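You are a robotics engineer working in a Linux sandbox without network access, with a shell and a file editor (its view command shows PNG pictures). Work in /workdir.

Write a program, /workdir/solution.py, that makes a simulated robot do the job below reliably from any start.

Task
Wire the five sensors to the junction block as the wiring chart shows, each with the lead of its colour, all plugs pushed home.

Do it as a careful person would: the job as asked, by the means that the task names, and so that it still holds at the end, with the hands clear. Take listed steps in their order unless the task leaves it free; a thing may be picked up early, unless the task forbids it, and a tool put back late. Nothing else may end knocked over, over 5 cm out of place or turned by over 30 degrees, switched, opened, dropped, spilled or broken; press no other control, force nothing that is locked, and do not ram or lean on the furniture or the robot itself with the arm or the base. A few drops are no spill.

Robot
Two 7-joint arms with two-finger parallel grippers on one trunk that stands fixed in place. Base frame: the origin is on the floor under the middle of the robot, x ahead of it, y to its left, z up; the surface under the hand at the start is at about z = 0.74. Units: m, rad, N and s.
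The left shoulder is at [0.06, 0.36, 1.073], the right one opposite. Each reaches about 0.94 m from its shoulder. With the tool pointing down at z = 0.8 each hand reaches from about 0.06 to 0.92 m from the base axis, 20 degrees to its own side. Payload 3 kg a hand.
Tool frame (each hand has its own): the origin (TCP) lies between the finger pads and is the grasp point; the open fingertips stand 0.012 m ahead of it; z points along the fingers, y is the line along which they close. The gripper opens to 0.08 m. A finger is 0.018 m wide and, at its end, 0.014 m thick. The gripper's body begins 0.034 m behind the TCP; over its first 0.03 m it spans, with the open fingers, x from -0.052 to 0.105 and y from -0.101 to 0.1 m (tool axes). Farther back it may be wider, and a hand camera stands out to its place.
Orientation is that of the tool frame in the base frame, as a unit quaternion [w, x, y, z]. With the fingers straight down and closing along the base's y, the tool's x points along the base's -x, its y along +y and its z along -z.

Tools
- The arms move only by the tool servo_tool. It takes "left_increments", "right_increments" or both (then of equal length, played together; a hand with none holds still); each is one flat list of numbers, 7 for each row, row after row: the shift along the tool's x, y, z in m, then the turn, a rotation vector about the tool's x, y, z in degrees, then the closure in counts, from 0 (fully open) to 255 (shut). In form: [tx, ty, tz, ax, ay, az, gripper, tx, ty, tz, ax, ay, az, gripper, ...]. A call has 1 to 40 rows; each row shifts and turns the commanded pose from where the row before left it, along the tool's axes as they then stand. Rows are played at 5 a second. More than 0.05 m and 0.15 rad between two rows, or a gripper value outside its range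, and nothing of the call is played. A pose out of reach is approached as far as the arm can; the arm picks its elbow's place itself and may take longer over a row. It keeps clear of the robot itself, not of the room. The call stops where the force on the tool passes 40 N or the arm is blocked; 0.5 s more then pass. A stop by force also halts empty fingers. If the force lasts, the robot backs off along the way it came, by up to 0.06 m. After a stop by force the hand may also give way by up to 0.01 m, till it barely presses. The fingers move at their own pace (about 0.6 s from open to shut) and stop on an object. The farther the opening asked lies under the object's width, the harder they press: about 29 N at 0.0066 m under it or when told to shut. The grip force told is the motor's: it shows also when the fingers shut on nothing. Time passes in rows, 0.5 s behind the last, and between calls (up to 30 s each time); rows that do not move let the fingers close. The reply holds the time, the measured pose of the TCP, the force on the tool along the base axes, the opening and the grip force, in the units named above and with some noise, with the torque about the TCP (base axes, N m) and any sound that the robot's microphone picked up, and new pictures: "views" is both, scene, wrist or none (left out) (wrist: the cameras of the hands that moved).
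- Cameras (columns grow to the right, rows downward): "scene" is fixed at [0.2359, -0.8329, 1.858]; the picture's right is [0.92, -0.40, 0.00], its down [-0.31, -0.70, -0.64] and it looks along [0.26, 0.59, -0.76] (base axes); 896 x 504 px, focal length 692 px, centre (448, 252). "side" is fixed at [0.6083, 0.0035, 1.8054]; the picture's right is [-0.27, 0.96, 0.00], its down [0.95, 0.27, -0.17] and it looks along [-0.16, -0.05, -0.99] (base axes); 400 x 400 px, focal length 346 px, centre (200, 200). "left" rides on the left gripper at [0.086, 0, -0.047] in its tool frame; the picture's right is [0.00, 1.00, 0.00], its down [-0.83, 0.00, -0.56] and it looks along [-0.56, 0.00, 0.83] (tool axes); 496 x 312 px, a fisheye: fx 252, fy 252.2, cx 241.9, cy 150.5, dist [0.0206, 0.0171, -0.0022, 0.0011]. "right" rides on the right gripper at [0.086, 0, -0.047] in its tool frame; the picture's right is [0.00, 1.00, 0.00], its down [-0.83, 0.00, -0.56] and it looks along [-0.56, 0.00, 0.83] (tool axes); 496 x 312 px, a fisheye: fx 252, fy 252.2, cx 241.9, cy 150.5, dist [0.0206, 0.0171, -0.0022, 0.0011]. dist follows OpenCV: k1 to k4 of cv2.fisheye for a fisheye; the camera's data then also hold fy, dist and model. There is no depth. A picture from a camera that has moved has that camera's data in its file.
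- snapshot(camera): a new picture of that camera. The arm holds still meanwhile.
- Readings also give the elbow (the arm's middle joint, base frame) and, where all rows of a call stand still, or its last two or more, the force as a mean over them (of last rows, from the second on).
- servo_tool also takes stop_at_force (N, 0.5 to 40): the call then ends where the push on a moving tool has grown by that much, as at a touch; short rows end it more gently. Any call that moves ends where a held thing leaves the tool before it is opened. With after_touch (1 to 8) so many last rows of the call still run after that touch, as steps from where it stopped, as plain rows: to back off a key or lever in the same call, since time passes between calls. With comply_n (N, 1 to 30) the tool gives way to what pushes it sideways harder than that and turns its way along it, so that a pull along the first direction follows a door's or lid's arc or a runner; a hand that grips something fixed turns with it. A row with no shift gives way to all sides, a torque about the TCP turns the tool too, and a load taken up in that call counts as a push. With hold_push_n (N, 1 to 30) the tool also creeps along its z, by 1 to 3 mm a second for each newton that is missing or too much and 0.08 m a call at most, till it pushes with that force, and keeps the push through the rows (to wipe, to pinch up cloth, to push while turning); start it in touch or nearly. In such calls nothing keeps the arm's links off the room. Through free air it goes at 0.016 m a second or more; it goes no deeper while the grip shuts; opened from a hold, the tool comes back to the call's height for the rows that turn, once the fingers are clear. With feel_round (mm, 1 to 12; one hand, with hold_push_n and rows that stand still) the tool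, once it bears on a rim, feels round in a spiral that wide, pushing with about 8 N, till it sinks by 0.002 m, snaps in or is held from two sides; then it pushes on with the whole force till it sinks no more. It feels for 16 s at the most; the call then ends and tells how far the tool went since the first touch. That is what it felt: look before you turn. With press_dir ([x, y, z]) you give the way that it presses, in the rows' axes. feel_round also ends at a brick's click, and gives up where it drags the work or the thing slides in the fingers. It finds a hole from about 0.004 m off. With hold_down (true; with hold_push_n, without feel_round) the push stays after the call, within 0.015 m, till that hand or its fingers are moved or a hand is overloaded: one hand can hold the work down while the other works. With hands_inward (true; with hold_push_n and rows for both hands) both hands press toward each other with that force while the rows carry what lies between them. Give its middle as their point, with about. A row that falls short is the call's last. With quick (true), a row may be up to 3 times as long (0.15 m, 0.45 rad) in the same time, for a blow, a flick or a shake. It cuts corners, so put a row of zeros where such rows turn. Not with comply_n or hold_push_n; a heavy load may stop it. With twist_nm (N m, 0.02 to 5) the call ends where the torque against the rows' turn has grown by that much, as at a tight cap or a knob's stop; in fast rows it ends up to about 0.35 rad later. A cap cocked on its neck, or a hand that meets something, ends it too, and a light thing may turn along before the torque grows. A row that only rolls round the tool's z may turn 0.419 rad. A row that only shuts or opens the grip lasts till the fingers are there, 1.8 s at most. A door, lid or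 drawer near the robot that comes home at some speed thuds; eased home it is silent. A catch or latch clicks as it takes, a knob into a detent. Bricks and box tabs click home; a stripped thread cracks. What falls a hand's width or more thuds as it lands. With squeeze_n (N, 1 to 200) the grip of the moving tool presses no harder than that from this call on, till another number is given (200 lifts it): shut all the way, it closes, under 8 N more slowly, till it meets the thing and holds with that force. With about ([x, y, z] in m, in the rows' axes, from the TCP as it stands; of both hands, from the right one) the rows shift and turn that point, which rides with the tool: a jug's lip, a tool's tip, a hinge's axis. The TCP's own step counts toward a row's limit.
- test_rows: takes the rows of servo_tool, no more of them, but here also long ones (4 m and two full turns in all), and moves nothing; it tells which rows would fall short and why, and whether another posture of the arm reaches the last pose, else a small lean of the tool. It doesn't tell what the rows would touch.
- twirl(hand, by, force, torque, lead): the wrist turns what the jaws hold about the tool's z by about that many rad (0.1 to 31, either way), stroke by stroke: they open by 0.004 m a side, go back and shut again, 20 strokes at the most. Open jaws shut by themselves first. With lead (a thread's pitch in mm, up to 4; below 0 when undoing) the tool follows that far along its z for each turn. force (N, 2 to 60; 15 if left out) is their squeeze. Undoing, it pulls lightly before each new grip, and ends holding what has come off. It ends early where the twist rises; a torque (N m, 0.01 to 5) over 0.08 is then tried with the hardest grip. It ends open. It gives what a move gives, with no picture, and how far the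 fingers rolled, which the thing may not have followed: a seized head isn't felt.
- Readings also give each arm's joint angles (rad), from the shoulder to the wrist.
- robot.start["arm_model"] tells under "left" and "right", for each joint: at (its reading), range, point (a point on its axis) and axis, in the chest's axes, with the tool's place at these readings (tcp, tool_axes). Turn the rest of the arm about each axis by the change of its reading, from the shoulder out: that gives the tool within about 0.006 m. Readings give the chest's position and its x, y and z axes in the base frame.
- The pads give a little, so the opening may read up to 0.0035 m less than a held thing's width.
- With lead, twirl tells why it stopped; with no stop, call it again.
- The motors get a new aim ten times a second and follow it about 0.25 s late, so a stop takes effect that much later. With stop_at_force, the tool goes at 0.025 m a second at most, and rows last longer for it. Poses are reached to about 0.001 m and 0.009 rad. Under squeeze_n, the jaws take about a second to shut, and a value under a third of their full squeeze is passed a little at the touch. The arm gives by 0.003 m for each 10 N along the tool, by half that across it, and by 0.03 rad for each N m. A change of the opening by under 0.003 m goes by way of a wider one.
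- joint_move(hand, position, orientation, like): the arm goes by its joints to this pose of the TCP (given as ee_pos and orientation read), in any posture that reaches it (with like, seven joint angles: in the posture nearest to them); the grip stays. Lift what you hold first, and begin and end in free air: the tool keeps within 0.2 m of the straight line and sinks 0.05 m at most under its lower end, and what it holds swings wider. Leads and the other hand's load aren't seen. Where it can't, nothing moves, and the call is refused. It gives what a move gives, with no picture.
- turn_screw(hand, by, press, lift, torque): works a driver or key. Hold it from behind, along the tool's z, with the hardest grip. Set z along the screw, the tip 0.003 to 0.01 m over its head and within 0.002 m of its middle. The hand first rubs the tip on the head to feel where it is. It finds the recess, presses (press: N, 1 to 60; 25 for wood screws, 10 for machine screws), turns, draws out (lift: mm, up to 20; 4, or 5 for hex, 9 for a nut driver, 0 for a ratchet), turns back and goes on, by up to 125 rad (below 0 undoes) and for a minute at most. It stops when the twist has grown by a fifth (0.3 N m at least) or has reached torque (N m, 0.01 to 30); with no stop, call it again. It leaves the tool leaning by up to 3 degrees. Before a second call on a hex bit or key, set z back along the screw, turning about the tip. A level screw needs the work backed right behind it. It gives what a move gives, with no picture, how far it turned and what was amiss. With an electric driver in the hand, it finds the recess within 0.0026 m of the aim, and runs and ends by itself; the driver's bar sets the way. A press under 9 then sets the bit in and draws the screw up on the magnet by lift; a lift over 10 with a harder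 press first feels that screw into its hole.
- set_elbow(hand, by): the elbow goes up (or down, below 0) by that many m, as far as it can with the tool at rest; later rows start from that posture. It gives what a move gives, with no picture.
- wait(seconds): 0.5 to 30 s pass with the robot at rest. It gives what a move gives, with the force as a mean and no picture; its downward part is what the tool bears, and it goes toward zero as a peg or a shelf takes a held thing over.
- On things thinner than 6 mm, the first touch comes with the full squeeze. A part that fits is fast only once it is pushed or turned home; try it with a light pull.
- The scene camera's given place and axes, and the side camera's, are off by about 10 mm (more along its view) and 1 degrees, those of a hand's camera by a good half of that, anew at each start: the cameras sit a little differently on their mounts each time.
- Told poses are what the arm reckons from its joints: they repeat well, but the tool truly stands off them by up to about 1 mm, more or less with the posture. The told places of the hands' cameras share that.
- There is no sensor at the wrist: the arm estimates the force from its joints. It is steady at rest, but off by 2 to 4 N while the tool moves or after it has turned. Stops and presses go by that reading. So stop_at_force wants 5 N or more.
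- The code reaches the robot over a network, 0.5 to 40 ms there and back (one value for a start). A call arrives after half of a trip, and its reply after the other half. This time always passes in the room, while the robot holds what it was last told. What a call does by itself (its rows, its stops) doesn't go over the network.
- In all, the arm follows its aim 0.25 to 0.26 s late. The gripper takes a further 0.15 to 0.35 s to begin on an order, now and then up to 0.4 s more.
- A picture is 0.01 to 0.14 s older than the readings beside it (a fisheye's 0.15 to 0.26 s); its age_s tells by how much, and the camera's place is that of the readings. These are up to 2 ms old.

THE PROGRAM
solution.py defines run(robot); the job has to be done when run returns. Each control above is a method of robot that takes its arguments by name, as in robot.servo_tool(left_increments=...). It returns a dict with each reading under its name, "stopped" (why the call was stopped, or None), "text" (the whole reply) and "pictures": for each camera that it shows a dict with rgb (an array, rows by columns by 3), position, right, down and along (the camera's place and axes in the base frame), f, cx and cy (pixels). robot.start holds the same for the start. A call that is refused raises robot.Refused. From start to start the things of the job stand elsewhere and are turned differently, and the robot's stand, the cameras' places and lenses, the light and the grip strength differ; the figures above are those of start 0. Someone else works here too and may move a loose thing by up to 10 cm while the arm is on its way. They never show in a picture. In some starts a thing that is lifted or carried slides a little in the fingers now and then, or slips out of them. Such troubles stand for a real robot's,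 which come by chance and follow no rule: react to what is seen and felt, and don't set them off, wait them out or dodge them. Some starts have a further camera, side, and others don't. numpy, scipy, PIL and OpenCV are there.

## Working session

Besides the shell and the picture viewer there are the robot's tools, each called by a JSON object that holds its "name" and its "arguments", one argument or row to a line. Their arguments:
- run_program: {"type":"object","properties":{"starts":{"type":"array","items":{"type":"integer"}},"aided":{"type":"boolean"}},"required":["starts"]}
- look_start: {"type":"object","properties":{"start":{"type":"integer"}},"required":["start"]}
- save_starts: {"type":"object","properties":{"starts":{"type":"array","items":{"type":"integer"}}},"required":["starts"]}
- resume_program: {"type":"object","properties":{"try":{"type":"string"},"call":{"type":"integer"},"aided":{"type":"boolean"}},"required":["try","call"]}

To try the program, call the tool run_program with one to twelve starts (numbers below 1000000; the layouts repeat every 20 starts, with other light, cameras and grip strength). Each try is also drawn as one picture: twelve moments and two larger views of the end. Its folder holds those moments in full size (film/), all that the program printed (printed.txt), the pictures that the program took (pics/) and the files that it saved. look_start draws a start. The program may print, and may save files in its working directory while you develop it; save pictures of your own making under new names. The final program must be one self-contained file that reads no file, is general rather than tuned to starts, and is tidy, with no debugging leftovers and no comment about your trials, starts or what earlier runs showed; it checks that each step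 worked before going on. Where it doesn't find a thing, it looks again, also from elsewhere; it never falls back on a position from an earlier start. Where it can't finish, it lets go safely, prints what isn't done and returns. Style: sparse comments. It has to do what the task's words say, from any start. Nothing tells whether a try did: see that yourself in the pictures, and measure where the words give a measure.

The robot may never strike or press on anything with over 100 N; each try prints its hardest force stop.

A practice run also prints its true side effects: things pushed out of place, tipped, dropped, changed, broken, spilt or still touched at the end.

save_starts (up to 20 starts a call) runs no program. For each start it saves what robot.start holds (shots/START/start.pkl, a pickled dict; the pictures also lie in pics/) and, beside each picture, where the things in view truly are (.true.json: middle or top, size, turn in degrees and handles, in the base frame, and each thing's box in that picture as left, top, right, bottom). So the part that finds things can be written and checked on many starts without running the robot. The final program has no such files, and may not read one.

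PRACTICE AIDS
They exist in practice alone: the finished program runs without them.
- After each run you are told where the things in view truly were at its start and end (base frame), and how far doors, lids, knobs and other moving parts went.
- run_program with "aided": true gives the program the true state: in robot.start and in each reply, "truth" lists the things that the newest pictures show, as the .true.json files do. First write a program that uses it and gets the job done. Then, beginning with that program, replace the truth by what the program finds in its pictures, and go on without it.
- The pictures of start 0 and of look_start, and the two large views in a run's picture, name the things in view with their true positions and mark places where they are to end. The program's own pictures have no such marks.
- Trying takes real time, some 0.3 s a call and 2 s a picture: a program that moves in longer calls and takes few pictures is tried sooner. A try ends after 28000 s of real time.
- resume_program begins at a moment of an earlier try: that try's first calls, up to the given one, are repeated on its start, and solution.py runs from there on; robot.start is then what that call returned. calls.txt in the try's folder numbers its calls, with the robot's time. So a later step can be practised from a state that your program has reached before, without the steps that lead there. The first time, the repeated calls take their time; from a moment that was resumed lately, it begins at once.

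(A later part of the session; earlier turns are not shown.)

```bash
cd /workdir/dev; cat parts/p2.py parts/p3.py
```

```text
# ---------------------------------------------------------------- block, rail and chart

class Fixture:
    """A row or grid of upright sockets, each with a white label in front of it."""

    def __init__(self, sockets, height, label_offset, label_half, faces):
        self.layout = np.array(sockets, float)
        self.height = height
        self.label_offset = np.array([label_offset, 0.0])
        self.label_half = np.array(label_half)
        self.faces = faces
        self.place = None
        self.floor = BENCH_Z

    @property
    def ahead(self):
        return toward(self.place[2])

    @property
    def left(self):
        return toward(self.place[2] + 90)

    def at(self, flat):
        flat = np.asarray(flat, float)
        origin = np.r_[self.place[:2], self.floor + self.height]
        return origin + flat[..., :1] * self.ahead + flat[..., 1:] * self.left

    def sockets(self):
        return self.at(self.layout)

    def labels(self):
        return self.at(self.layout + self.label_offset)

    def stencil(self, flat):
        """1 on the labels, -1 on the dark faces round them."""
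        shade = np.zeros(flat.shape[:-1], np.float32)
        for middle, half in self.faces:
            shade[(np.abs(flat - middle) < half).all(-1)] = -1
        for middle in self.layout:
            shade[length(flat - middle) < 0.008] = 0
            shade[(np.abs(flat - middle - self.label_offset) < self.label_half[::-1]).all(-1)] = 1
        return shade

    def find(self, view, near, slack):
        """Look for the place (x, y, heading) in a view from above; returns the labels' contrast there."""
        step, size = 0.002, 70
        reach = slack + size * step
        middle = np.r_[near[:2], self.floor + self.height]
        picture = view.patch(view.grey * view.clear, middle, [0, 1, 0], [1, 0, 0], (reach, reach), step)
        shade = np.log(np.maximum(picture, 0.3 * np.median(view.grey)))
        spots = cv2.morphologyEx(shade, cv2.MORPH_TOPHAT, np.ones((13, 13)))
        cells = grid(*[np.arange(-size, size + 1) * step] * 2).reshape(2 * size + 1, -1, 2)
        best = (None, -1.0)
        for heading in near[2] + np.arange(-30, 31, 2.0):
            stencil = self.stencil(cells @ spin(UP, np.radians(heading))[:2, :2])
            weights = (stencil > 0) / np.sum(stencil > 0) - (stencil < 0) / np.sum(stencil < 0)
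            match = cv2.matchTemplate(spots, weights.astype(np.float32), cv2.TM_CCORR)
            _, value, _, (column, row) = cv2.minMaxLoc(match)
            if value > best[1]:
                best = (np.r_[middle[:2] + (np.array([row, column]) + size) * step - reach, heading], value)
        self.place = best[0]
        return best[1]

    def spot_labels(self, view, reach):
        """(index, pixel) of each label whose whole rim shows near where it is expected."""
        step, rim = 0.00025, 5
        w, h = np.round(self.label_half / step).astype(int)
        u, v = np.meshgrid(np.arange(-w - rim, w + rim + 1), np.arange(-h - rim, h + rim + 1))
        sides = []
        for inward, along in ((w - u, abs(v) < h), (w + u, abs(v) < h), (h - v, abs(u) < w), (h + v, abs(u) < w)):
            edge = np.sign(inward) * (abs(inward) <= rim) * along
            sides.append((edge / np.sum(edge > 0)).astype(np.float32))
        half = np.array([w + rim, h + rim]) * step + reach
        found = []
        for index, middle in enumerate(self.labels()):
            frame = (-self.left, -self.ahead)
            shade = np.log(view.patch(view.grey, middle, *frame, half, step) + 0.3 * np.median(view.grey))
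            edges = np.array([cv2.matchTemplate(shade, side, cv2.TM_CCORR) for side in sides])
            match = edges.mean(0) + np.sort(edges, 0)[1]
            row, column = np.unravel_index(np.argmax(match), match.shape)
            seen = middle + (column * step - reach) * frame[0] + (row * step - reach) * frame[1]
            inside = 0 < min(row, column) and max(row, column) < len(match) - 1
            whole = view.patch(view.clear, seen, *frame, self.label_half + 0.002, 0.002).min() > 0.9
            if inside and whole and edges[:, row, column].min() > 0.08 and match[row, column] > 0.35:
                found.append((index, view.project(seen)))
        return found


def junction_block():
    ports = [(x, y) for x in (0.025, -0.025) for y in (0.072, 0.024, -0.024, -0.072)]
    return Fixture(ports, 0.032, -0.0165, (0.0112, 0.0067), [((-0.0035, 0), (0.0465, 0.102))])


def sensor_rail():
    sensors = [(0.0, y) for y in (0.12, 0.06, 0.0, -0.06, -0.12)]
    return Fixture(sensors, 0.058, -0.015, (0.0102, 0.0057), [((-0.005, y), (0.0165, 0.014)) for _, y in sensors])


def calibrate(views, fixtures, mounts):
    """Fit the fixtures' places and the hands' mounts to the labels. Returns the error in pixels."""
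    hands = sorted(mounts)
    doubt = np.tile(np.repeat([0.005, 0.012, 0.0007], 3), 2)

    def misses(x):
        for hand, mount in zip(hands, x[:18].reshape(2, 9)):
            mounts[hand][:] = mount
        for fixture, place in zip(fixtures, x[19:25].reshape(2, 3)):
            fixture.place, fixture.floor = place.copy(), x[18]
        for view in views:
            view.remount(mounts[view.hand])
        slack = x[25:].reshape(-1, 3)
        return np.concatenate([(views[v].project(fixture.labels()[index] + slack[v]) - pixels).ravel()
                               for v, fixture, index, pixels in sightings])

    def residuals(x):
        miss = misses(x) / 0.3
        miss = np.sign(miss) * np.sqrt(2 * (np.hypot(1, miss) - 1))
        return np.r_[miss, x[:18] / doubt, (x[18] - BENCH_Z) / 0.002, x[25:] / 0.0003]

    x = np.r_[np.concatenate([mounts[hand] for hand in hands]), fixtures[0].floor,
              np.concatenate([f.place for f in fixtures]), np.zeros(3 * len(views))]
    for reach in (0.016, 0.004, 0.002):
        sightings = []
        for (v, view), fixture in itertools.product(enumerate(views), fixtures):
            found = fixture.spot_labels(view, reach)
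            if len(found) > 1:
                sightings.append((v, fixture, [f[0] for f in found], np.array([f[1] for f in found])))
        if any(sum(views[v].hand == hand and f is fixture for v, f, _, _ in sightings) < 2
               for hand in hands for fixture in fixtures):
            return np.inf
        x = least_squares(residuals, x, x_scale='jac', max_nfev=40).x
        error = np.median(np.abs(misses(x)))
    return error


class Chart:
    """The sloping card: five rows of a sensor's tag, a coloured line and a port's tag."""
    SIZE = (0.42, 0.30)
    SLOPE = 60.0
    ROWS = 0.214 - 0.0455 * np.arange(5)
    COLUMNS = (-0.147, 0.147)

    def __init__(self):
        self.place = None

    def at(self, flat, place=None):
        place = (self.place if place is None else place)[..., None, :]
        foot = np.concatenate([place[..., :2], np.full_like(place[..., :1], BENCH_Z + 0.004)], -1)
        flat = np.atleast_2d(flat)
        return foot + flat[:, :1] * toward(place[..., 2] - 90) + flat[:, 1:] * toward(place[..., 2], -self.SLOPE)

    def find(self, view, near):
        """Fit the card's place; returns the contrast of its tags."""
        def contrast(margin, blur):
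            shade = np.log(cv2.GaussianBlur(view.grey, (0, 0), blur) + 20)
            image = np.dstack([shade * view.clear, view.clear])
            tags = grid(self.COLUMNS, self.ROWS)
            outer = np.sign(tags[:, :1]) * [1, 0]
            edges = [(tags + 0.038 * outer, outer * margin), (tags - 0.038 * outer + [0, 0.011], -outer * margin)]
            edges += [(tags + [u, 0.02 * v], np.tile([0, v * 0.002], (10, 1)))
                      for u in (-0.032, 0.032) for v in (-1, 1)] * (margin < 0.005)
            rim, out = (np.concatenate(part) for part in zip(*edges))

            def score(places):
                a, b = (view.sample(image, self.at(flat, places)) for flat in (rim + out, rim - out))
                return (np.minimum(a[..., 0] - b[..., 0], 0.6) * (a[..., 1] * b[..., 1] > 0.99)).mean(-1)
            return score

        places = near + grid(np.arange(-0.12, 0.2, 0.01), np.arange(-0.3, 0.3, 0.006), np.arange(-36, 37, 3))
        rough, fine = contrast(0.007, 1.5), contrast(0.002, 0.6)
        values = np.concatenate([rough(part) for part in np.array_split(places, 20)])
        fits = [climb(fine, places[i], (0.004, 0.004, 1.5), 4) for i in np.argsort(-values)[:40]]
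        self.place, value = max(fits, key=lambda fit: fit[1])
        return value

    def tags(self, view, column):
        across, down = toward(self.place[2] - 90), -toward(self.place[2], -self.SLOPE)
        return [-view.patch(view.grey, middle, across, down, (0.034, 0.0185), 0.0005)
                for middle in self.at(grid([self.COLUMNS[column]], self.ROWS))]

    def readable(self, view):
        spots = grid(self.COLUMNS, self.ROWS)[:, None] + grid((-0.028, 0, 0.028), (-0.016, 0.016))
        return view.sample(view.clear, self.at(spots.reshape(-1, 2))).min() > 0.9

    def inks(self, view):
        """The colour of each row's line, as a share of the paper's."""
        def median(us, v):
            return np.median(view.sample(view.rgb, self.at(grid(us, [v]))), 0)
        ends = (-0.102, -0.098, -0.094, 0.094, 0.098, 0.102)
        return np.array([median(ends, v - 0.008) / median(ends, v + 0.013) for v in self.ROWS])


def lettering(patch):
    """Dark print on a light patch, brought to one size and contrast."""
    low, high = np.percentile(patch, (4, 85))
    ink = np.clip((high - patch) / (high - low + 1e-6), 0, 1).astype(np.float32)
    m = cv2.moments(np.maximum(ink - 0.3, 0) + 1e-6)
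    x, y = m['m10'] / m['m00'], m['m01'] / m['m00']
    sx, sy = np.sqrt(m['mu20'] / m['m00']) / 16, np.sqrt(m['mu02'] / m['m00']) / 10
    warp = np.array([[sx, 0, x - 36 * sx], [0, sy, y - 23 * sy]])
    return cv2.GaussianBlur(cv2.warpAffine(ink, warp, (72, 46), flags=cv2.WARP_INVERSE_MAP | cv2.INTER_LINEAR),
                            (0, 0), 1.2)


def match_tags(tags, fixture, views):
    """For each tag of the chart, the socket whose label reads the same; and the poorest likeness."""
    labels = []
    for middle in fixture.labels():
        frame = (middle, -fixture.left, -fixture.ahead, fixture.label_half - 0.0009, 0.00015)
        whole = [v for v in views if v.patch(v.clear, *frame).min() > 0.9]
        whole.sort(key=lambda v: length(v.position - middle) ** 2 / (v.position - middle)[2])
        labels.append([lettering(v.patch(v.grey, *frame)) for v in whole[:3]])
    likeness = np.zeros((len(tags), len(labels)))
    for (i, tag), (j, prints) in itertools.product(enumerate(tags), enumerate(labels)):
        digit = lettering(tag)[3:-3, 38:-3]
        likeness[i, j] = max((cv2.matchTemplate(p[:, 33:], digit, cv2.TM_CCOEFF_NORMED).max() for p in prints),
                             default=0)
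    rows, sockets = linear_sum_assignment(-likeness)
    return sockets, likeness[rows, sockets].min()


# ---------------------------------------------------------------- leads

# A plug along its axis, from its middle: cone, coloured body, metal collar and pin.
TAIL, SHOULDER, COLLAR, SEAT, TIP = -0.025, -0.015, 0.0072, 0.016, 0.025
RADIUS, COLLAR_RADIUS, PIN_RADIUS, CABLE_RADIUS = 0.007, 0.0063, 0.0025, 0.002
CABLE_LENGTH = 0.355


def mirrored(rows):
    rows = np.array(rows, float)
    return np.r_[rows, rows * [1, -1, 1, 1, -1, 1]]


# Outline points: along, aside, toward the camera, the same as seen from the front, and the outward normal.
PAINTED = mirrored([(s, RADIUS, 0, 0, 1, 0) for s in np.linspace(-0.013, 0.005, 7)]
                   + [(s, np.interp(s, (TAIL, SHOULDER), (0.0026, 0.0052)), 0, 0, 1, 0)
                      for s in (-0.024, -0.021, -0.018)]
                   + [(COLLAR, RADIUS * np.sin(a), RADIUS * np.cos(a), 0, 0, 1) for a in (0.15, 0.5, 0.85)]
                   + [(SHOULDER, 0.0062, 0, 0.0032, 0, -1)] * 2)
METAL = mirrored([(s, COLLAR_RADIUS, 0, 0, 1, 0) for s in (0.0105, 0.0125, 0.0145)]
                 + [(s, PIN_RADIUS, 0, 0, 1, 0) for s in (0.020, 0.022, 0.024)]
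                 + [(SEAT, 0.0047, 0, -0.0045, 0, 1), (TIP, 0.001, 0, -0.002, 0, 1)] * 2)


def chroma(rgb):
    return rgb @ np.float32([[0.707, 0.408], [-0.707, 0.408], [0, -0.816]]) / (rgb.mean(-1, keepdims=True) + 0.03)


def paint(view, inks):
    """Give a view one layer for each ink: how much of a pixel it fills, the shade, and what isn't hidden."""
    bench = grid(np.arange(0.42, 0.8, 0.02), np.arange(-0.56, 0.57, 0.02), [BENCH_Z])
    bench = view.sample(view.rgb, bench)[view.sample(view.clear, bench) > 0.9]
    rgb = view.rgb / np.median(bench if len(bench) > 20 else view.rgb.reshape(-1, 3), 0)
    shade = -np.log(rgb.mean(2) + 0.05)
    tint = chroma(cv2.GaussianBlur(rgb, (0, 0), 0.6))
    view.layers = []
    for ink in chroma(inks):
        if length(ink) < 0.25:
            fill = np.clip(shade, 0, 1.2) * np.clip((0.36 - length(tint)) / 0.14, 0, 1)
        else:
            along, across = tint @ ink / (ink @ ink), tint @ [-ink[1], ink[0]] / (ink @ ink)
            fill = np.clip(along / 0.8, 0, 1) * np.clip((0.3 * along + 0.06 - np.abs(across)) / 0.1, 0, 1)
        view.layers.append(np.dstack([fill, shade]).astype(np.float32))
    return view


def outline_score(views, colour, centres, axes, spread):
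    """How well plugs with these middles and axes fit the edges in each view; `spread` is the slack in m."""
    scores = []
    for view in views:
        sight = centres - view.position
        step = np.maximum(length(sight) * 1.1 / view.focal[0], spread)[:, None, None]
        sight = unit(sight)
        aside = unit(np.cross(axes, sight))
        near = np.cross(axes, aside)
        facing = -np.sign(np.sum(axes * sight, -1, keepdims=True))
        frame = np.stack([axes, aside, near, near * facing], 1)
        normals = np.stack([aside, np.cross(sight, aside)], 1)
        total = seen = 0
        for outline in (PAINTED, METAL):
            rim, out = centres[:, None] + outline[:, :4] @ frame, step * (outline[:, 4:] @ normals)
            edge = view.sample(view.layers[colour], rim - out) - view.sample(view.layers[colour], rim + out)
            clear = view.sample(view.clear, rim + out)
            edge = edge[..., 0] if outline is PAINTED else 0.5 * np.tanh(np.abs(edge[..., 1]) / 0.5)
            total, seen = total + (edge * clear).sum(1), seen + clear.sum(1)
        scores.append((total, seen))
    total, seen = np.sum(scores, 0)
    return total / np.maximum(seen, 0.6 * len(views) * (len(PAINTED) + len(METAL)))


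def narrow(view, colour):
    """The parts of a layer that are no wider than a plug."""
    size = int(0.024 * view.focal[0] / (view.position[2] - BENCH_Z - 0.03)) | 1
    return cv2.morphologyEx(view.layers[colour][..., 0], cv2.MORPH_TOPHAT, np.ones((size, size))) * view.clear


def over_bench(view, pixels, heights):
    """Points on the rays of those pixels that look down at the bench."""
    rays = view.rays(pixels)
    rays = rays[rays[:, 2] < -0.45]
    return view.position + rays[:, None] * ((heights - view.position[2]) / rays[:, 2:])[..., None]


class Plug:
    def __init__(self, centre, axis, score=1.0):
        self.centre, self.axis, self.score = centre, axis, score

    def at(self, along):
        return self.centre + np.multiply.outer(along, self.axis)


def fit_plug(views, colour, start, floor, spreads=(0.002, 0.0)):
    """Refine [x, y, z, heading, dip] of a loose plug."""
    for spread in spreads:
        def score(x):
            axes = toward(x[:, 3], x[:, 4])
            lowest = x[:, 2] - 0.014 * np.abs(axes[:, 2]) - RADIUS * length(axes[:, :2]) - floor
            unlikely = 40 * np.maximum(-0.0007 - lowest, 0) + 0.1 * np.minimum(np.abs(axes[:, 2]), 0.15)
            return outline_score(views, colour, x[:, :3], axes, spread) - unlikely
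        size = max(spread, 0.0006)
        start, value = climb(score, start, np.array([1, 1, 1, 3000, 3000]) * size, 3)
    return Plug(start[:3], toward(*start[3:]), value)


def find_plugs(views, colour, room):
    """Loose plugs of a colour, the clearest first."""
    spots = []
    for view in views:
        size = RADIUS * view.focal[0] / (view.position[2] - BENCH_Z)
        blobs = cv2.GaussianBlur(narrow(view, colour), (0, 0), 0.7 * size)
        peaks = (blobs >= cv2.dilate(blobs, np.ones((int(2 * size) | 1,) * 2))) & (blobs > 0.25)
        pixels = np.argwhere(peaks)[np.argsort(-blobs[peaks])[:40], ::-1]
        spots.append((blobs, over_bench(view, pixels, room.floor + np.arange(RADIUS, 0.1, 0.003))))
    points = np.concatenate([s[1] for s in spots])
    fill = np.sort([view.sample(blobs, points) for view, (blobs, _) in zip(views, spots)], 0)
    fill = (fill[-2] + fill.mean(0)) / 2 * room.vacant(points, 0.003) - 0.5 * (points[..., 2] - room.floor)
    points, fill = points[np.arange(len(points)), fill.argmax(1)], fill.max(1, initial=0)
    plugs, tried = [], []
    for point in points[np.argsort(-fill)[:np.sum(fill > 0.2)]]:
        if len(tried) == 8 or any(length(point - other) < 0.008 for other in tried):
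            continue
        tried.append(point)
        ways = grid(np.arange(0, 360, 10), (-20, 0, 20), (-0.004, 0, 0.003, 0.006))
        axes = toward(ways[:, 0], ways[:, 1])
        starts = np.c_[point + ways[:, 2:] * axes, ways[:, :2]]
        rough = outline_score(views, colour, starts[:, :3], axes, 0.0025)
        back = axes @ axes[np.argmax(rough)] < 0
        plugs += [fit_plug(views, colour, starts[np.argmax(values)], room.floor) for values in (rough, rough * back)]
    plugs = [plug for plug in plugs if room.vacant(plug.at([SHOULDER, COLLAR]), 0.004).all()]
    plugs.sort(key=lambda plug: -plug.score)
    return [plug for i, plug in enumerate(plugs)
            if all(length(plug.at(-0.003) - other.at(-0.003)) > 0.012 for other in plugs[:i])]


def find_cable(views, colour, room):
    """Points of a lead that all views agree on."""
    found = []
    images = [narrow(view, colour) for view in views]
    for view, image in zip(views, images):
        smooth = cv2.GaussianBlur(image, (0, 0), 1.2)
        ridge = (smooth > 0.35) & (smooth >= np.minimum(*(cv2.dilate(smooth, np.ones(k)) for k in ((1, 3), (3, 1)))))
        points = over_bench(view, np.argwhere(ridge)[:, ::-1], room.floor + np.arange(CABLE_RADIUS, 0.15, 0.003))
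        clear = np.array([v.sample(v.clear, points) > 0.9 for v in views])
        fill = np.where(clear, [v.sample(i, points) for v, i in zip(views, images)], 0.5).min(0) * (clear.sum(0) > 1)
        fill = np.minimum(fill, 0.7) - 1.5 * (points[..., 2] - room.floor)
        found.append(points[np.arange(len(points)), fill.argmax(1)][fill.max(1) > 0.33])
    points = np.concatenate(found)
    points = points[room.vacant(points, 0.001)]
    points = points[np.unique(np.round(points / 0.002), axis=0, return_index=True)[1]]
    return points[cKDTree(points).query_ball_point(points, 0.007, return_length=True) > 4]


def trace(cable, ends):
    """Points about a centimetre apart on a cable, and how far along it each is from the nearest end."""
    points = []
    for point in cable:
        if not points or length(np.subtract(points, point)).min() > 0.008:
            points.append(point)
    ends = ends or points[:1]
    if not points:
        return cable, np.zeros(0)
    nodes = np.array(ends + points)
    steps = length(nodes[:, None] - nodes)
    weights = np.where(steps < 0.05, steps * np.maximum(steps / 0.018, 1) ** 4, 0)
    cost, before, _ = dijkstra(weights, indices=range(len(ends)), min_only=True, return_predecessors=True)
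    reach = np.zeros(len(nodes))
    for node in np.argsort(cost):
        reach[node] = reach[before[node]] + steps[node, before[node]] if before[node] >= 0 else 0
    return nodes[reach > 0], reach[reach > 0]


def fit_held(view, colour, pose):
    """The plug between the pads, in tool axes, from a view along the jaws' line."""
    axes = axes_of(pose)

    def in_tool(x):
        axis = np.stack([np.cos(np.radians(x[..., 2])), 0 * x[..., 2], np.sin(np.radians(x[..., 2]))], -1)
        return x[..., :1] * axis + x[..., 1:2] * np.cross(axis, [0, 1, 0]), axis

    def score(spread):
        def at(x):
            centres, ways = in_tool(x)
            return outline_score([view], colour, centres @ axes.T + pose[:3], ways @ axes.T, spread)
        return at

    starts = grid(np.arange(-0.02, 0.031, 0.0025), np.arange(-0.012, 0.019, 0.002), np.arange(-40, 140, 6))
    rough = np.argsort(-score(0.002)(starts))[:8]
    best, value = max((climb(score(0), starts[i], (0.001, 0.001, 3), 4) for i in rough), key=lambda fit: fit[1])
    return Plug(*in_tool(best), value)
```

```bash
cd /workdir/dev; cat parts/p4.py parts/p5.py parts/p6.py
```

```text
# ---------------------------------------------------------------- arms

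class Arm:
    def __init__(self, robot, hand, reading):
        self.robot, self.hand, self.reading = robot, hand, reading
        self.side = 1 if hand == 'left' else -1
        model = robot.start['arm_model'][hand]
        chest, turn = np.array(robot.start['chest position']), np.array(robot.start['chest axes'])
        self.zero, self.limits = np.array(model['at']), np.array(model['range']).T
        self.pivots = np.array(model['point'] + [model['tcp']]) @ turn + chest
        self.hinges = unit(np.array(model['axis']) @ turn)
        self.tool = (np.array(model['tool_axes']) @ turn).T
        self.mount = np.zeros(9)
        self.closure = 0
        self.aim = None

    def read(self, name):
        return np.array(self.reading[f'{self.hand}_{name}'], float)

    @property
    def gap(self):
        return float(self.read('finger_gap'))

    @property
    def pose(self):
        position = self.read('ee_pos') + self.mount[6:]
        angles = angles_of(Rotation.from_quat(np.roll(self.read('orientation'), -1)).as_matrix())
        wound = 180 + bearing(position - self.pivots[0]) + self.side * np.degrees(self.read('joint angles')[6])
        return np.r_[position, wound + wrap(angles[0] - wound), angles[1:]]

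    def unwound(self, poses):
        """The same poses, with headings counted so that they lie in the wrist's range."""
        poses = np.array(poses, float)
        middle = 180 + bearing(poses[..., :3] - self.pivots[0]) + self.side * np.degrees(self.limits[:, 6].mean())
        poses[..., 3] = middle + wrap(poses[..., 3] - middle)
        return poses

    def chain(self, joints):
        """Points on the joints' axes (the TCP last), those axes, and the tool's axes."""
        turn = np.broadcast_to(np.eye(3), (len(joints), 3, 3))
        points, hinges = [np.tile(self.pivots[0], (len(joints), 1))], []
        for i in range(7):
            hinges.append(turn @ self.hinges[i])
            turn = turn @ spin(self.hinges[i], joints[:, i] - self.zero[i])
            points.append(points[-1] + turn @ (self.pivots[i + 1] - self.pivots[i]))
        return np.stack(points, 1), np.stack(hinges, 1), turn @ self.tool

    def postures(self, poses):
        """Elbow-up joint angles for poses, and their room to the limits (below 0: out of reach)."""
        poses = np.atleast_2d(poses)
        goal = axes_of(poses)
        reach = poses[:, :3] - 0.2 * goal[:, :, 2] - self.pivots[0]
        joints = np.tile([0, 0.3, 0, 2.0, 0, 0.9, 0.0], (len(poses), 1))
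        joints[:, 0] = -self.side * np.radians(bearing(reach))
        joints[:, 6] = self.side * np.radians(poses[:, 3] - 180 - bearing(reach))
        low, high = self.limits
        for turn in range(45):
            joints = np.clip(joints, low, high)
            points, hinges, axes = self.chain(joints)
            error = np.c_[poses[:, :3] - points[:, 7],
                          0.3 * Rotation.from_matrix(goal @ axes.transpose(0, 2, 1)).as_rotvec()]
            slopes = np.concatenate([np.cross(hinges, points[:, 7:] - points[:, :7]), 0.3 * hinges], 2)
            ease = 0.5 * (np.maximum(low + 0.4 - joints, 0) - np.maximum(joints - high + 0.4, 0))
            ease[:, 2] -= 0.03 * joints[:, 2]
            ease *= turn < 38
            rest = error - np.einsum('nij,ni->nj', slopes, ease)
            pull = np.linalg.solve(slopes.transpose(0, 2, 1) @ slopes + 3e-4 * np.eye(6), rest[..., None])
            change = (slopes @ pull)[..., 0] + ease
            joints = joints + change / np.maximum(1, np.abs(change).max(1, keepdims=True) / 0.3)
        room = np.minimum(np.minimum(joints - low, high - joints).min(1), joints[:, 3] - 0.65)
        return joints, np.where(length(error) < 0.002, room, -1.0)

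    def rows(self, poses):
        poses = np.asarray(poses)
        axes = axes_of(poses)
        shifts = np.einsum('nji,nj->ni', axes[:-1], np.diff(poses[:, :3], axis=0))
        turns = Rotation.from_matrix(axes[:-1].transpose(0, 2, 1) @ axes[1:]).as_rotvec(degrees=True)
        return np.c_[shifts, turns, np.full(len(shifts), self.closure)]

    def play(self, rows, **options):
        """Play rows; returns why they were stopped, if they were."""
        for first in range(0, len(rows), 40):
            increments = {f'{self.hand}_increments': np.ravel(rows[first:first + 40]).tolist()}
            self.reading.update(self.robot.servo_tool(**increments, **options))
            if self.reading['stopped'] or 'short' in self.reading['text']:
                self.aim = None
                return self.reading['stopped'] or 'the arm fell short'
        return None

    def commanded(self):
        return self.pose if self.aim is None else self.aim

    def move(self, *poses, speed=0.2, rest=0, **options):
        """Go through poses, easing in and out; returns why the move was stopped, if it was."""
        path = np.array([self.commanded(), *poses], float)
        legs = np.diff(path, axis=0)
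        marks = np.r_[0, np.cumsum(np.maximum(length(legs[:, :3]) / (0.2 * speed),
                                              (length(legs[:, 3:]) + 0.3 * np.abs(legs[:, 4])) / 8.0) + 1e-6)]
        count = next(n for n in itertools.count(1) if pace(n).sum() >= marks[-1])
        ticks = np.r_[0, np.cumsum(pace(count)) / pace(count).sum(), [1] * rest] * marks[-1]
        rows = self.rows(np.stack([np.interp(ticks, marks, column) for column in path.T], 1))
        self.aim = path[-1]
        return self.play(rows, **options)

    def jaws(self, gap, rows=1):
        self.closure = int(np.clip(round(255 * (1 - gap / 0.08)), 0, 255))
        self.play([[0] * 6 + [self.closure]] * rows)

    def look(self):
        picture = self.robot.snapshot(camera=self.hand)['pictures'][self.hand]
        return View(picture, self.hand, self.read('ee_pos'), self.gap, self.mount)


def pace(count):
    """Relative lengths of so many rows, short at both ends."""
    rows = np.arange(count) + 0.5
    return np.minimum(np.minimum(rows, count - rows) / 2.0, 1.0)


def viewpoint(target, distance, angles):
    """Poses whose hand camera has the target a little above the middle of its picture."""
    sight = CAMERA_AXES @ [0, -0.08, 1.0]
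    return pose_with(CAMERA_AT + np.multiply.outer(distance, sight), target, angles)


# ---------------------------------------------------------------- room

class Solid:
    def __init__(self, origin, axes, boxes):
        self.origin, self.axes, self.boxes = origin, axes, boxes

    def distance(self, points):
        return box_distance((points - self.origin) @ self.axes, self.boxes)

    def edges(self, step):
        """Points along the edges of the boxes' tops."""
        lines = []
        for low, high in self.boxes:
            ring = [[low[0], low[1], high[2]], [high[0], low[1], high[2]], high, [low[0], high[1], high[2]]]
            lines += [line(ring[i - 1], ring[i], step) for i in range(4)]
        return np.concatenate(lines) @ self.axes.T + self.origin


def line(start, end, step):
    return np.linspace(start, end, int(length(np.subtract(end, start)[:3]) / step) + 2)


def distance_to(poses, boxes, points):
    """For each pose, how near these boxes of the tool come to the points."""
    poses = np.atleast_2d(poses)
    span = length(corners(boxes)).max() + 0.06
    points = points[cKDTree(poses[:, :3]).query(points)[0] < span] if len(points) else points
    if not len(points):
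        return np.full(len(poses), 0.06)
    parts = np.array_split(poses, len(poses) * len(points) // 100000 + 1)
    return np.concatenate([box_distance((points - p[:, None, :3]) @ axes_of(p), boxes).min(1, initial=0.06)
                           for p in parts])


class Room:
    """What stands on the bench, for keeping the arms clear of it."""

    def __init__(self, block, rail, chart):
        def stand(fixture, boxes):
            return Solid(fixture.at([0, 0]), spin(UP, np.radians(fixture.place[2])), boxes)
        self.floor, self.heading = block.floor, block.place[2]
        sensors = [box((-0.022, 0.012), (y - 0.014, y + 0.014), (-0.1, 0)) for _, y in rail.layout]
        self.fixtures = [
            stand(block, [box((-0.050, 0.044), (-0.103, 0.103), (-0.1, 0)),
                          box((-0.019, 0.013), (-0.120, 0.120), (-0.1, -0.025))]),
            stand(rail, sensors + [box((-0.021, 0.011), (-0.152, 0.152), (-0.1, -0.028)),
                                   box((0.0, 0.028), (-0.150, 0.150), (-0.1, -0.050))])]
        card = np.stack([toward(chart.place[2] - 90), toward(chart.place[2], -chart.SLOPE),
                         toward(chart.place[2], -chart.SLOPE - 90)], 1)
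        width, height = chart.SIZE
        self.card = Solid(chart.at([0, 0])[0], card, [box((-width / 2, width / 2), (0, height), (-0.2, 0))])
        self.canopy = stand(block, [box((-0.06, 0.19), (-0.15, 0.15), (-0.1, 0.115)),
                                    box((-0.09, 0.2), (-0.21, 0.21), (-0.1, 0.06))])
        self.solids = self.fixtures + [self.card, stand(rail, [box((0.33, 1), (-1, 1), (-1, 1))])]
        self.edges = np.concatenate([s.edges(0.005) for s in self.fixtures] + [self.card.edges(0.012)])

    def distance(self, points):
        return np.min([solid.distance(points) for solid in self.solids], 0)

    def vacant(self, points, margin):
        return (self.distance(points) > margin) & (self.card.distance(points) > 0.015)

    def headroom(self, poses, boxes):
        """How far the hand keeps from the space that plugged-in cables may take up."""
        points = corners(boxes) @ axes_of(poses).transpose(0, 2, 1) + poses[:, None, :3]
        return self.canopy.distance(points).min(1)

    def card_clearance(self, poses, boxes):
        points = corners(boxes) @ axes_of(poses).transpose(0, 2, 1) + poses[:, None, :3]
        return np.minimum(self.card.distance(points).min(1), distance_to(poses, boxes, self.card.edges(0.012)))

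    def clearance(self, poses, boxes, bench=True):
        poses = np.atleast_2d(poses)
        points = corners(boxes) @ axes_of(poses).transpose(0, 2, 1) + poses[:, None, :3]
        nearest = np.minimum(self.distance(points).min(1), distance_to(poses, boxes, self.edges))
        return np.minimum(nearest, points[..., 2].min(1) - self.floor) if bench else nearest

    def ease(self, arm, poses):
        """Room to the joints' limits; below 0 out of reach, or where the wrist would touch something."""
        joints, room = arm.postures(poses)
        points, hinges, _ = arm.chain(joints)
        elbow, wrist, sideways = points[:, 3], points[:, 5], 0.055 * hinges[:, 5]
        links = np.stack([wrist + sideways, wrist - sideways, 0.7 * wrist + 0.3 * elbow, elbow], 1)
        free = np.minimum(self.distance(links), links[..., 2] - self.floor).min(1) - 0.06
        return np.minimum(room, 15 * free)


# ---------------------------------------------------------------- plans

OPEN, LOOSE = 0.08, 0.026
GRIP_TILT = 47.0
DETOUR, HOPELESS = 8.0, 40.0


def shortfall(value, wanted):
    return np.maximum(1 - value / wanted, 0)


def held_as(tilt, along=-0.007, under=0.0083):
    axis = np.array([np.cos(np.radians(tilt)), 0, np.sin(np.radians(tilt))])
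    return Plug(-along * axis + under * np.cross(axis, [0, 1, 0]), axis)


def lowest(angles, boxes):
    return (axes_of(angles)[..., 2, :] @ corners(boxes).T).min(-1)


class Lead:
    def __init__(self, colour, name, port, sensor):
        self.colour, self.name = colour, name
        self.sockets = (port, sensor)
        self.seated = [False, False]
        self.plugs, self.cable = [], np.zeros((0, 3))
        self.tries = 0

    def taken(self):
        return list(itertools.compress(self.sockets, self.seated))

    def seen_in(self, views, room):
        """Its loose plugs, and the points of its cable, as far as these views show them."""
        plugs = [plug for plug in find_plugs(views, self.colour, room) if plug.score > 0.3 and all(
            length(plug.centre - socket - SEAT * UP) > 0.012 for socket in self.taken())] if not all(self.seated) else []
        plugs = [plug for plug in plugs if plug.score > 0.7 * plugs[0].score][:self.seated.count(False)]
        return plugs, find_cable(views, self.colour, room)


class Grasp:
    """A way to take hold. `held` is the plug or the piece of cable, which then is `slack` from a loose end."""

    def __init__(self, arm, pose, gap, cost, held, slack, ready):
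        self.arm, self.pose, self.gap, self.cost = arm, pose, gap, cost
        self.held, self.slack, self.ready = held, slack, ready


class Clutter:
    """What lies and stands round the thing to be picked up."""

    def __init__(self, room, plugs, cables):
        self.room, self.cables = room, cables
        self.plugs = np.reshape([plug.at([-0.016, -0.008, 0.002, 0.012]) for plug in plugs], (-1, 3))

    def poses(self, places, headings, pitches):
        poses = np.c_[places, headings, pitches, 0 * pitches]
        poses[:, 2] = np.maximum(poses[:, 2] + 0.007, self.room.floor + 0.0003 - lowest(poses, finger_boxes(0)))
        return poses

    def cost(self, poses, gap, own):
        """The cost of going down to these poses and closing on nothing but the points `own`."""
        fingers = finger_boxes(gap)
        jaws = fingers + [box((-0.009, 0.009), (-gap / 2, gap / 2), (-0.008, 0.012))]
        cables = self.cables[cKDTree(own).query(self.cables)[0] > 0.0001]
        return (15 * shortfall(self.room.clearance(poses, HAND), 0.006) ** 2
                + 15 * shortfall(self.room.clearance(poses, fingers, bench=False) + 0.001, 0.002) ** 2
                + 6 * shortfall(distance_to(poses, HAND + jaws, self.plugs) - RADIUS, 0.003)
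                + 4 * shortfall(np.maximum(distance_to(poses, jaws, cables), 0) - CABLE_RADIUS, 0.003) ** 2)


def plug_grasps(clutter, plug, own, socket, handicaps):
    """For each arm, its best grasp of a plug; it is `ready` if the plug can go into the socket so."""
    room, dip = clutter.room, -np.degrees(np.arcsin(plug.axis[2]))
    pitches = np.clip(np.array([52, GRIP_TILT, 41, 35, 29, 0]) - dip, -45, GRIP_TILT)
    leans = np.r_[grid([0], np.unique(np.r_[pitches, 0, -20])), grid([180], (30, 0, -20))]
    alongs = (-0.007, -0.011, -0.003, 0.001, 0.006)
    turn, pitch, skew, along = np.array([(*lean, *rest) for lean in leans for rest in grid((0, -15, 15), alongs)]).T
    poses = clutter.poses(plug.at(along), bearing(plug.axis) + turn + skew, pitch)
    tilt = np.where(turn == 0, pitch + dip, 0)
    spare = socket[2] + SEAT - along + lowest(np.c_[0 * tilt, tilt - 90, 0 * tilt], HAND) - room.floor
    ready = (spare > 0.008) & (tilt < 65) & (along < 0.005)
    merit = 6 * shortfall(spare, 0.024) ** 2 + ((along + 0.007) / 0.005) ** 2 + np.abs(tilt - GRIP_TILT) / 15
    grasps = []
    for gap, penalty in ((0.03, np.abs(skew) / 10), (0.021, 0.7 + np.abs(skew))):
        hindrance = clutter.cost(poses, gap, own) + penalty
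        for arm, handicap in handicaps.items():
            ease = room.ease(arm, arm.unwound(poses[::len(alongs)])).repeat(len(alongs))
            direct = np.where(ready, merit + handicap, np.inf)
            cost = hindrance + 12 * shortfall(ease, 0.2) ** 2 + np.minimum(direct, DETOUR + 100 * np.abs(along + 0.003))
            best = np.argmin(cost)
            grasps.append(Grasp(arm, arm.unwound(poses[best]), gap, cost[best], plug, 0, direct[best] < DETOUR + 1))
    return grasps


def cable_grasps(clutter, lead, arms):
    """Grasps of the cable: at the bend of a loose lead, or toward the loose end of one that is plugged in."""
    ends = [plug.at(TAIL) for plug in lead.plugs] or [socket + 0.05 * UP for socket in lead.taken()]
    points, reach = trace(lead.cable, ends)
    if not lead.taken():
        slack, penalty = np.maximum(reach, CABLE_LENGTH - reach), np.abs(reach - min(reach.max(initial=0), CABLE_LENGTH / 2))
    elif lead.plugs:
        slack = penalty = reach
    else:
        penalty = reach.max(initial=0) - reach
        slack = penalty + 0.06
    grasps = []
    for i in np.flatnonzero((penalty < 0.11) & (reach > 0.012)):
        near = lead.cable[length(lead.cable - points[i]) < 0.011]
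        piece = Plug(near.mean(0), np.linalg.svd(near - near.mean(0))[2][0])
        about = length(points - points[i]) < 0.025
        piece.axis *= -1 if (points[about] - points[i]) @ piece.axis @ (slack[about] - slack[i]) > 0 else 1
        own = lead.cable[cKDTree(piece.at(np.linspace(-0.016, 0.016, 9))).query(lead.cable)[0] < 0.008]
        turn, pitch = grid((0, 180), (0, 30, -20)).T
        poses = clutter.poses(piece.at(0 * turn) - 0.002 * UP, bearing(piece.axis) + turn, pitch)
        hindrance = clutter.cost(poses, 0.018, own) + 100 * penalty[i] + 8 * piece.axis[2] ** 2 + np.abs(pitch) / 30
        grasps += [Grasp(arm, arm.unwound(pose), 0.018, DETOUR + cost, piece, slack[i] - TAIL, False)
                   for arm in arms for pose, cost in zip(poses, hindrance)]
    for arm in arms if grasps else ():
        its = [grasp for grasp in grasps if grasp.arm is arm]
        for grasp, ease in zip(its, clutter.room.ease(arm, np.array([grasp.pose for grasp in its]))):
            grasp.cost += 12 * shortfall(ease, 0.2) ** 2
    return grasps


class Insertion:
    """The headings with which an arm can stand a held plug in a socket, and what each costs."""
    TURNS = np.arange(-110, 111, 5.0)

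    def __init__(self, room, arm, held, socket, end):
        pitch = np.degrees(np.arctan2(held.axis[2], held.axis[0])) - 90
        angles = grid(self.TURNS + room.heading + 180, [pitch], [0])
        self.poses = arm.unwound(pose_with(held.centre, socket + SEAT * UP, angles))
        # At a sensor the hand leans to the side, away from the cables that run to the block.
        self.base = (10 * shortfall(room.ease(arm, self.poses), 0.3) ** 2
                     + 20 * shortfall(room.clearance(self.poses, HAND), 0.012) ** 2
                     + 20 * shortfall(room.card_clearance(self.poses, HAND), 0.025) ** 2
                     + 30 * shortfall(room.clearance(self.poses, finger_boxes(0.014)), 0.001)
                     + ((self.TURNS + (10, 65)[end] * arm.side) / 50) ** 2)

    def crowding(self, socket):
        """The cost that a plug in another socket adds to each heading."""
        boxes = HAND + finger_boxes(LOOSE)
        plug = distance_to(self.poses, boxes, socket + np.outer([0.015, 0.03, 0.035], UP)) - RADIUS
        cable = [distance_to(self.poses, boxes, socket[None] + height * UP) for height in (0.05, 0.065, 0.08)]
        return 20 * shortfall(plug, 0.005) ** 2 + np.array([1.5, 0.7, 0.3]) @ shortfall(np.array(cable), 0.015)


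# ---------------------------------------------------------------- the job
```

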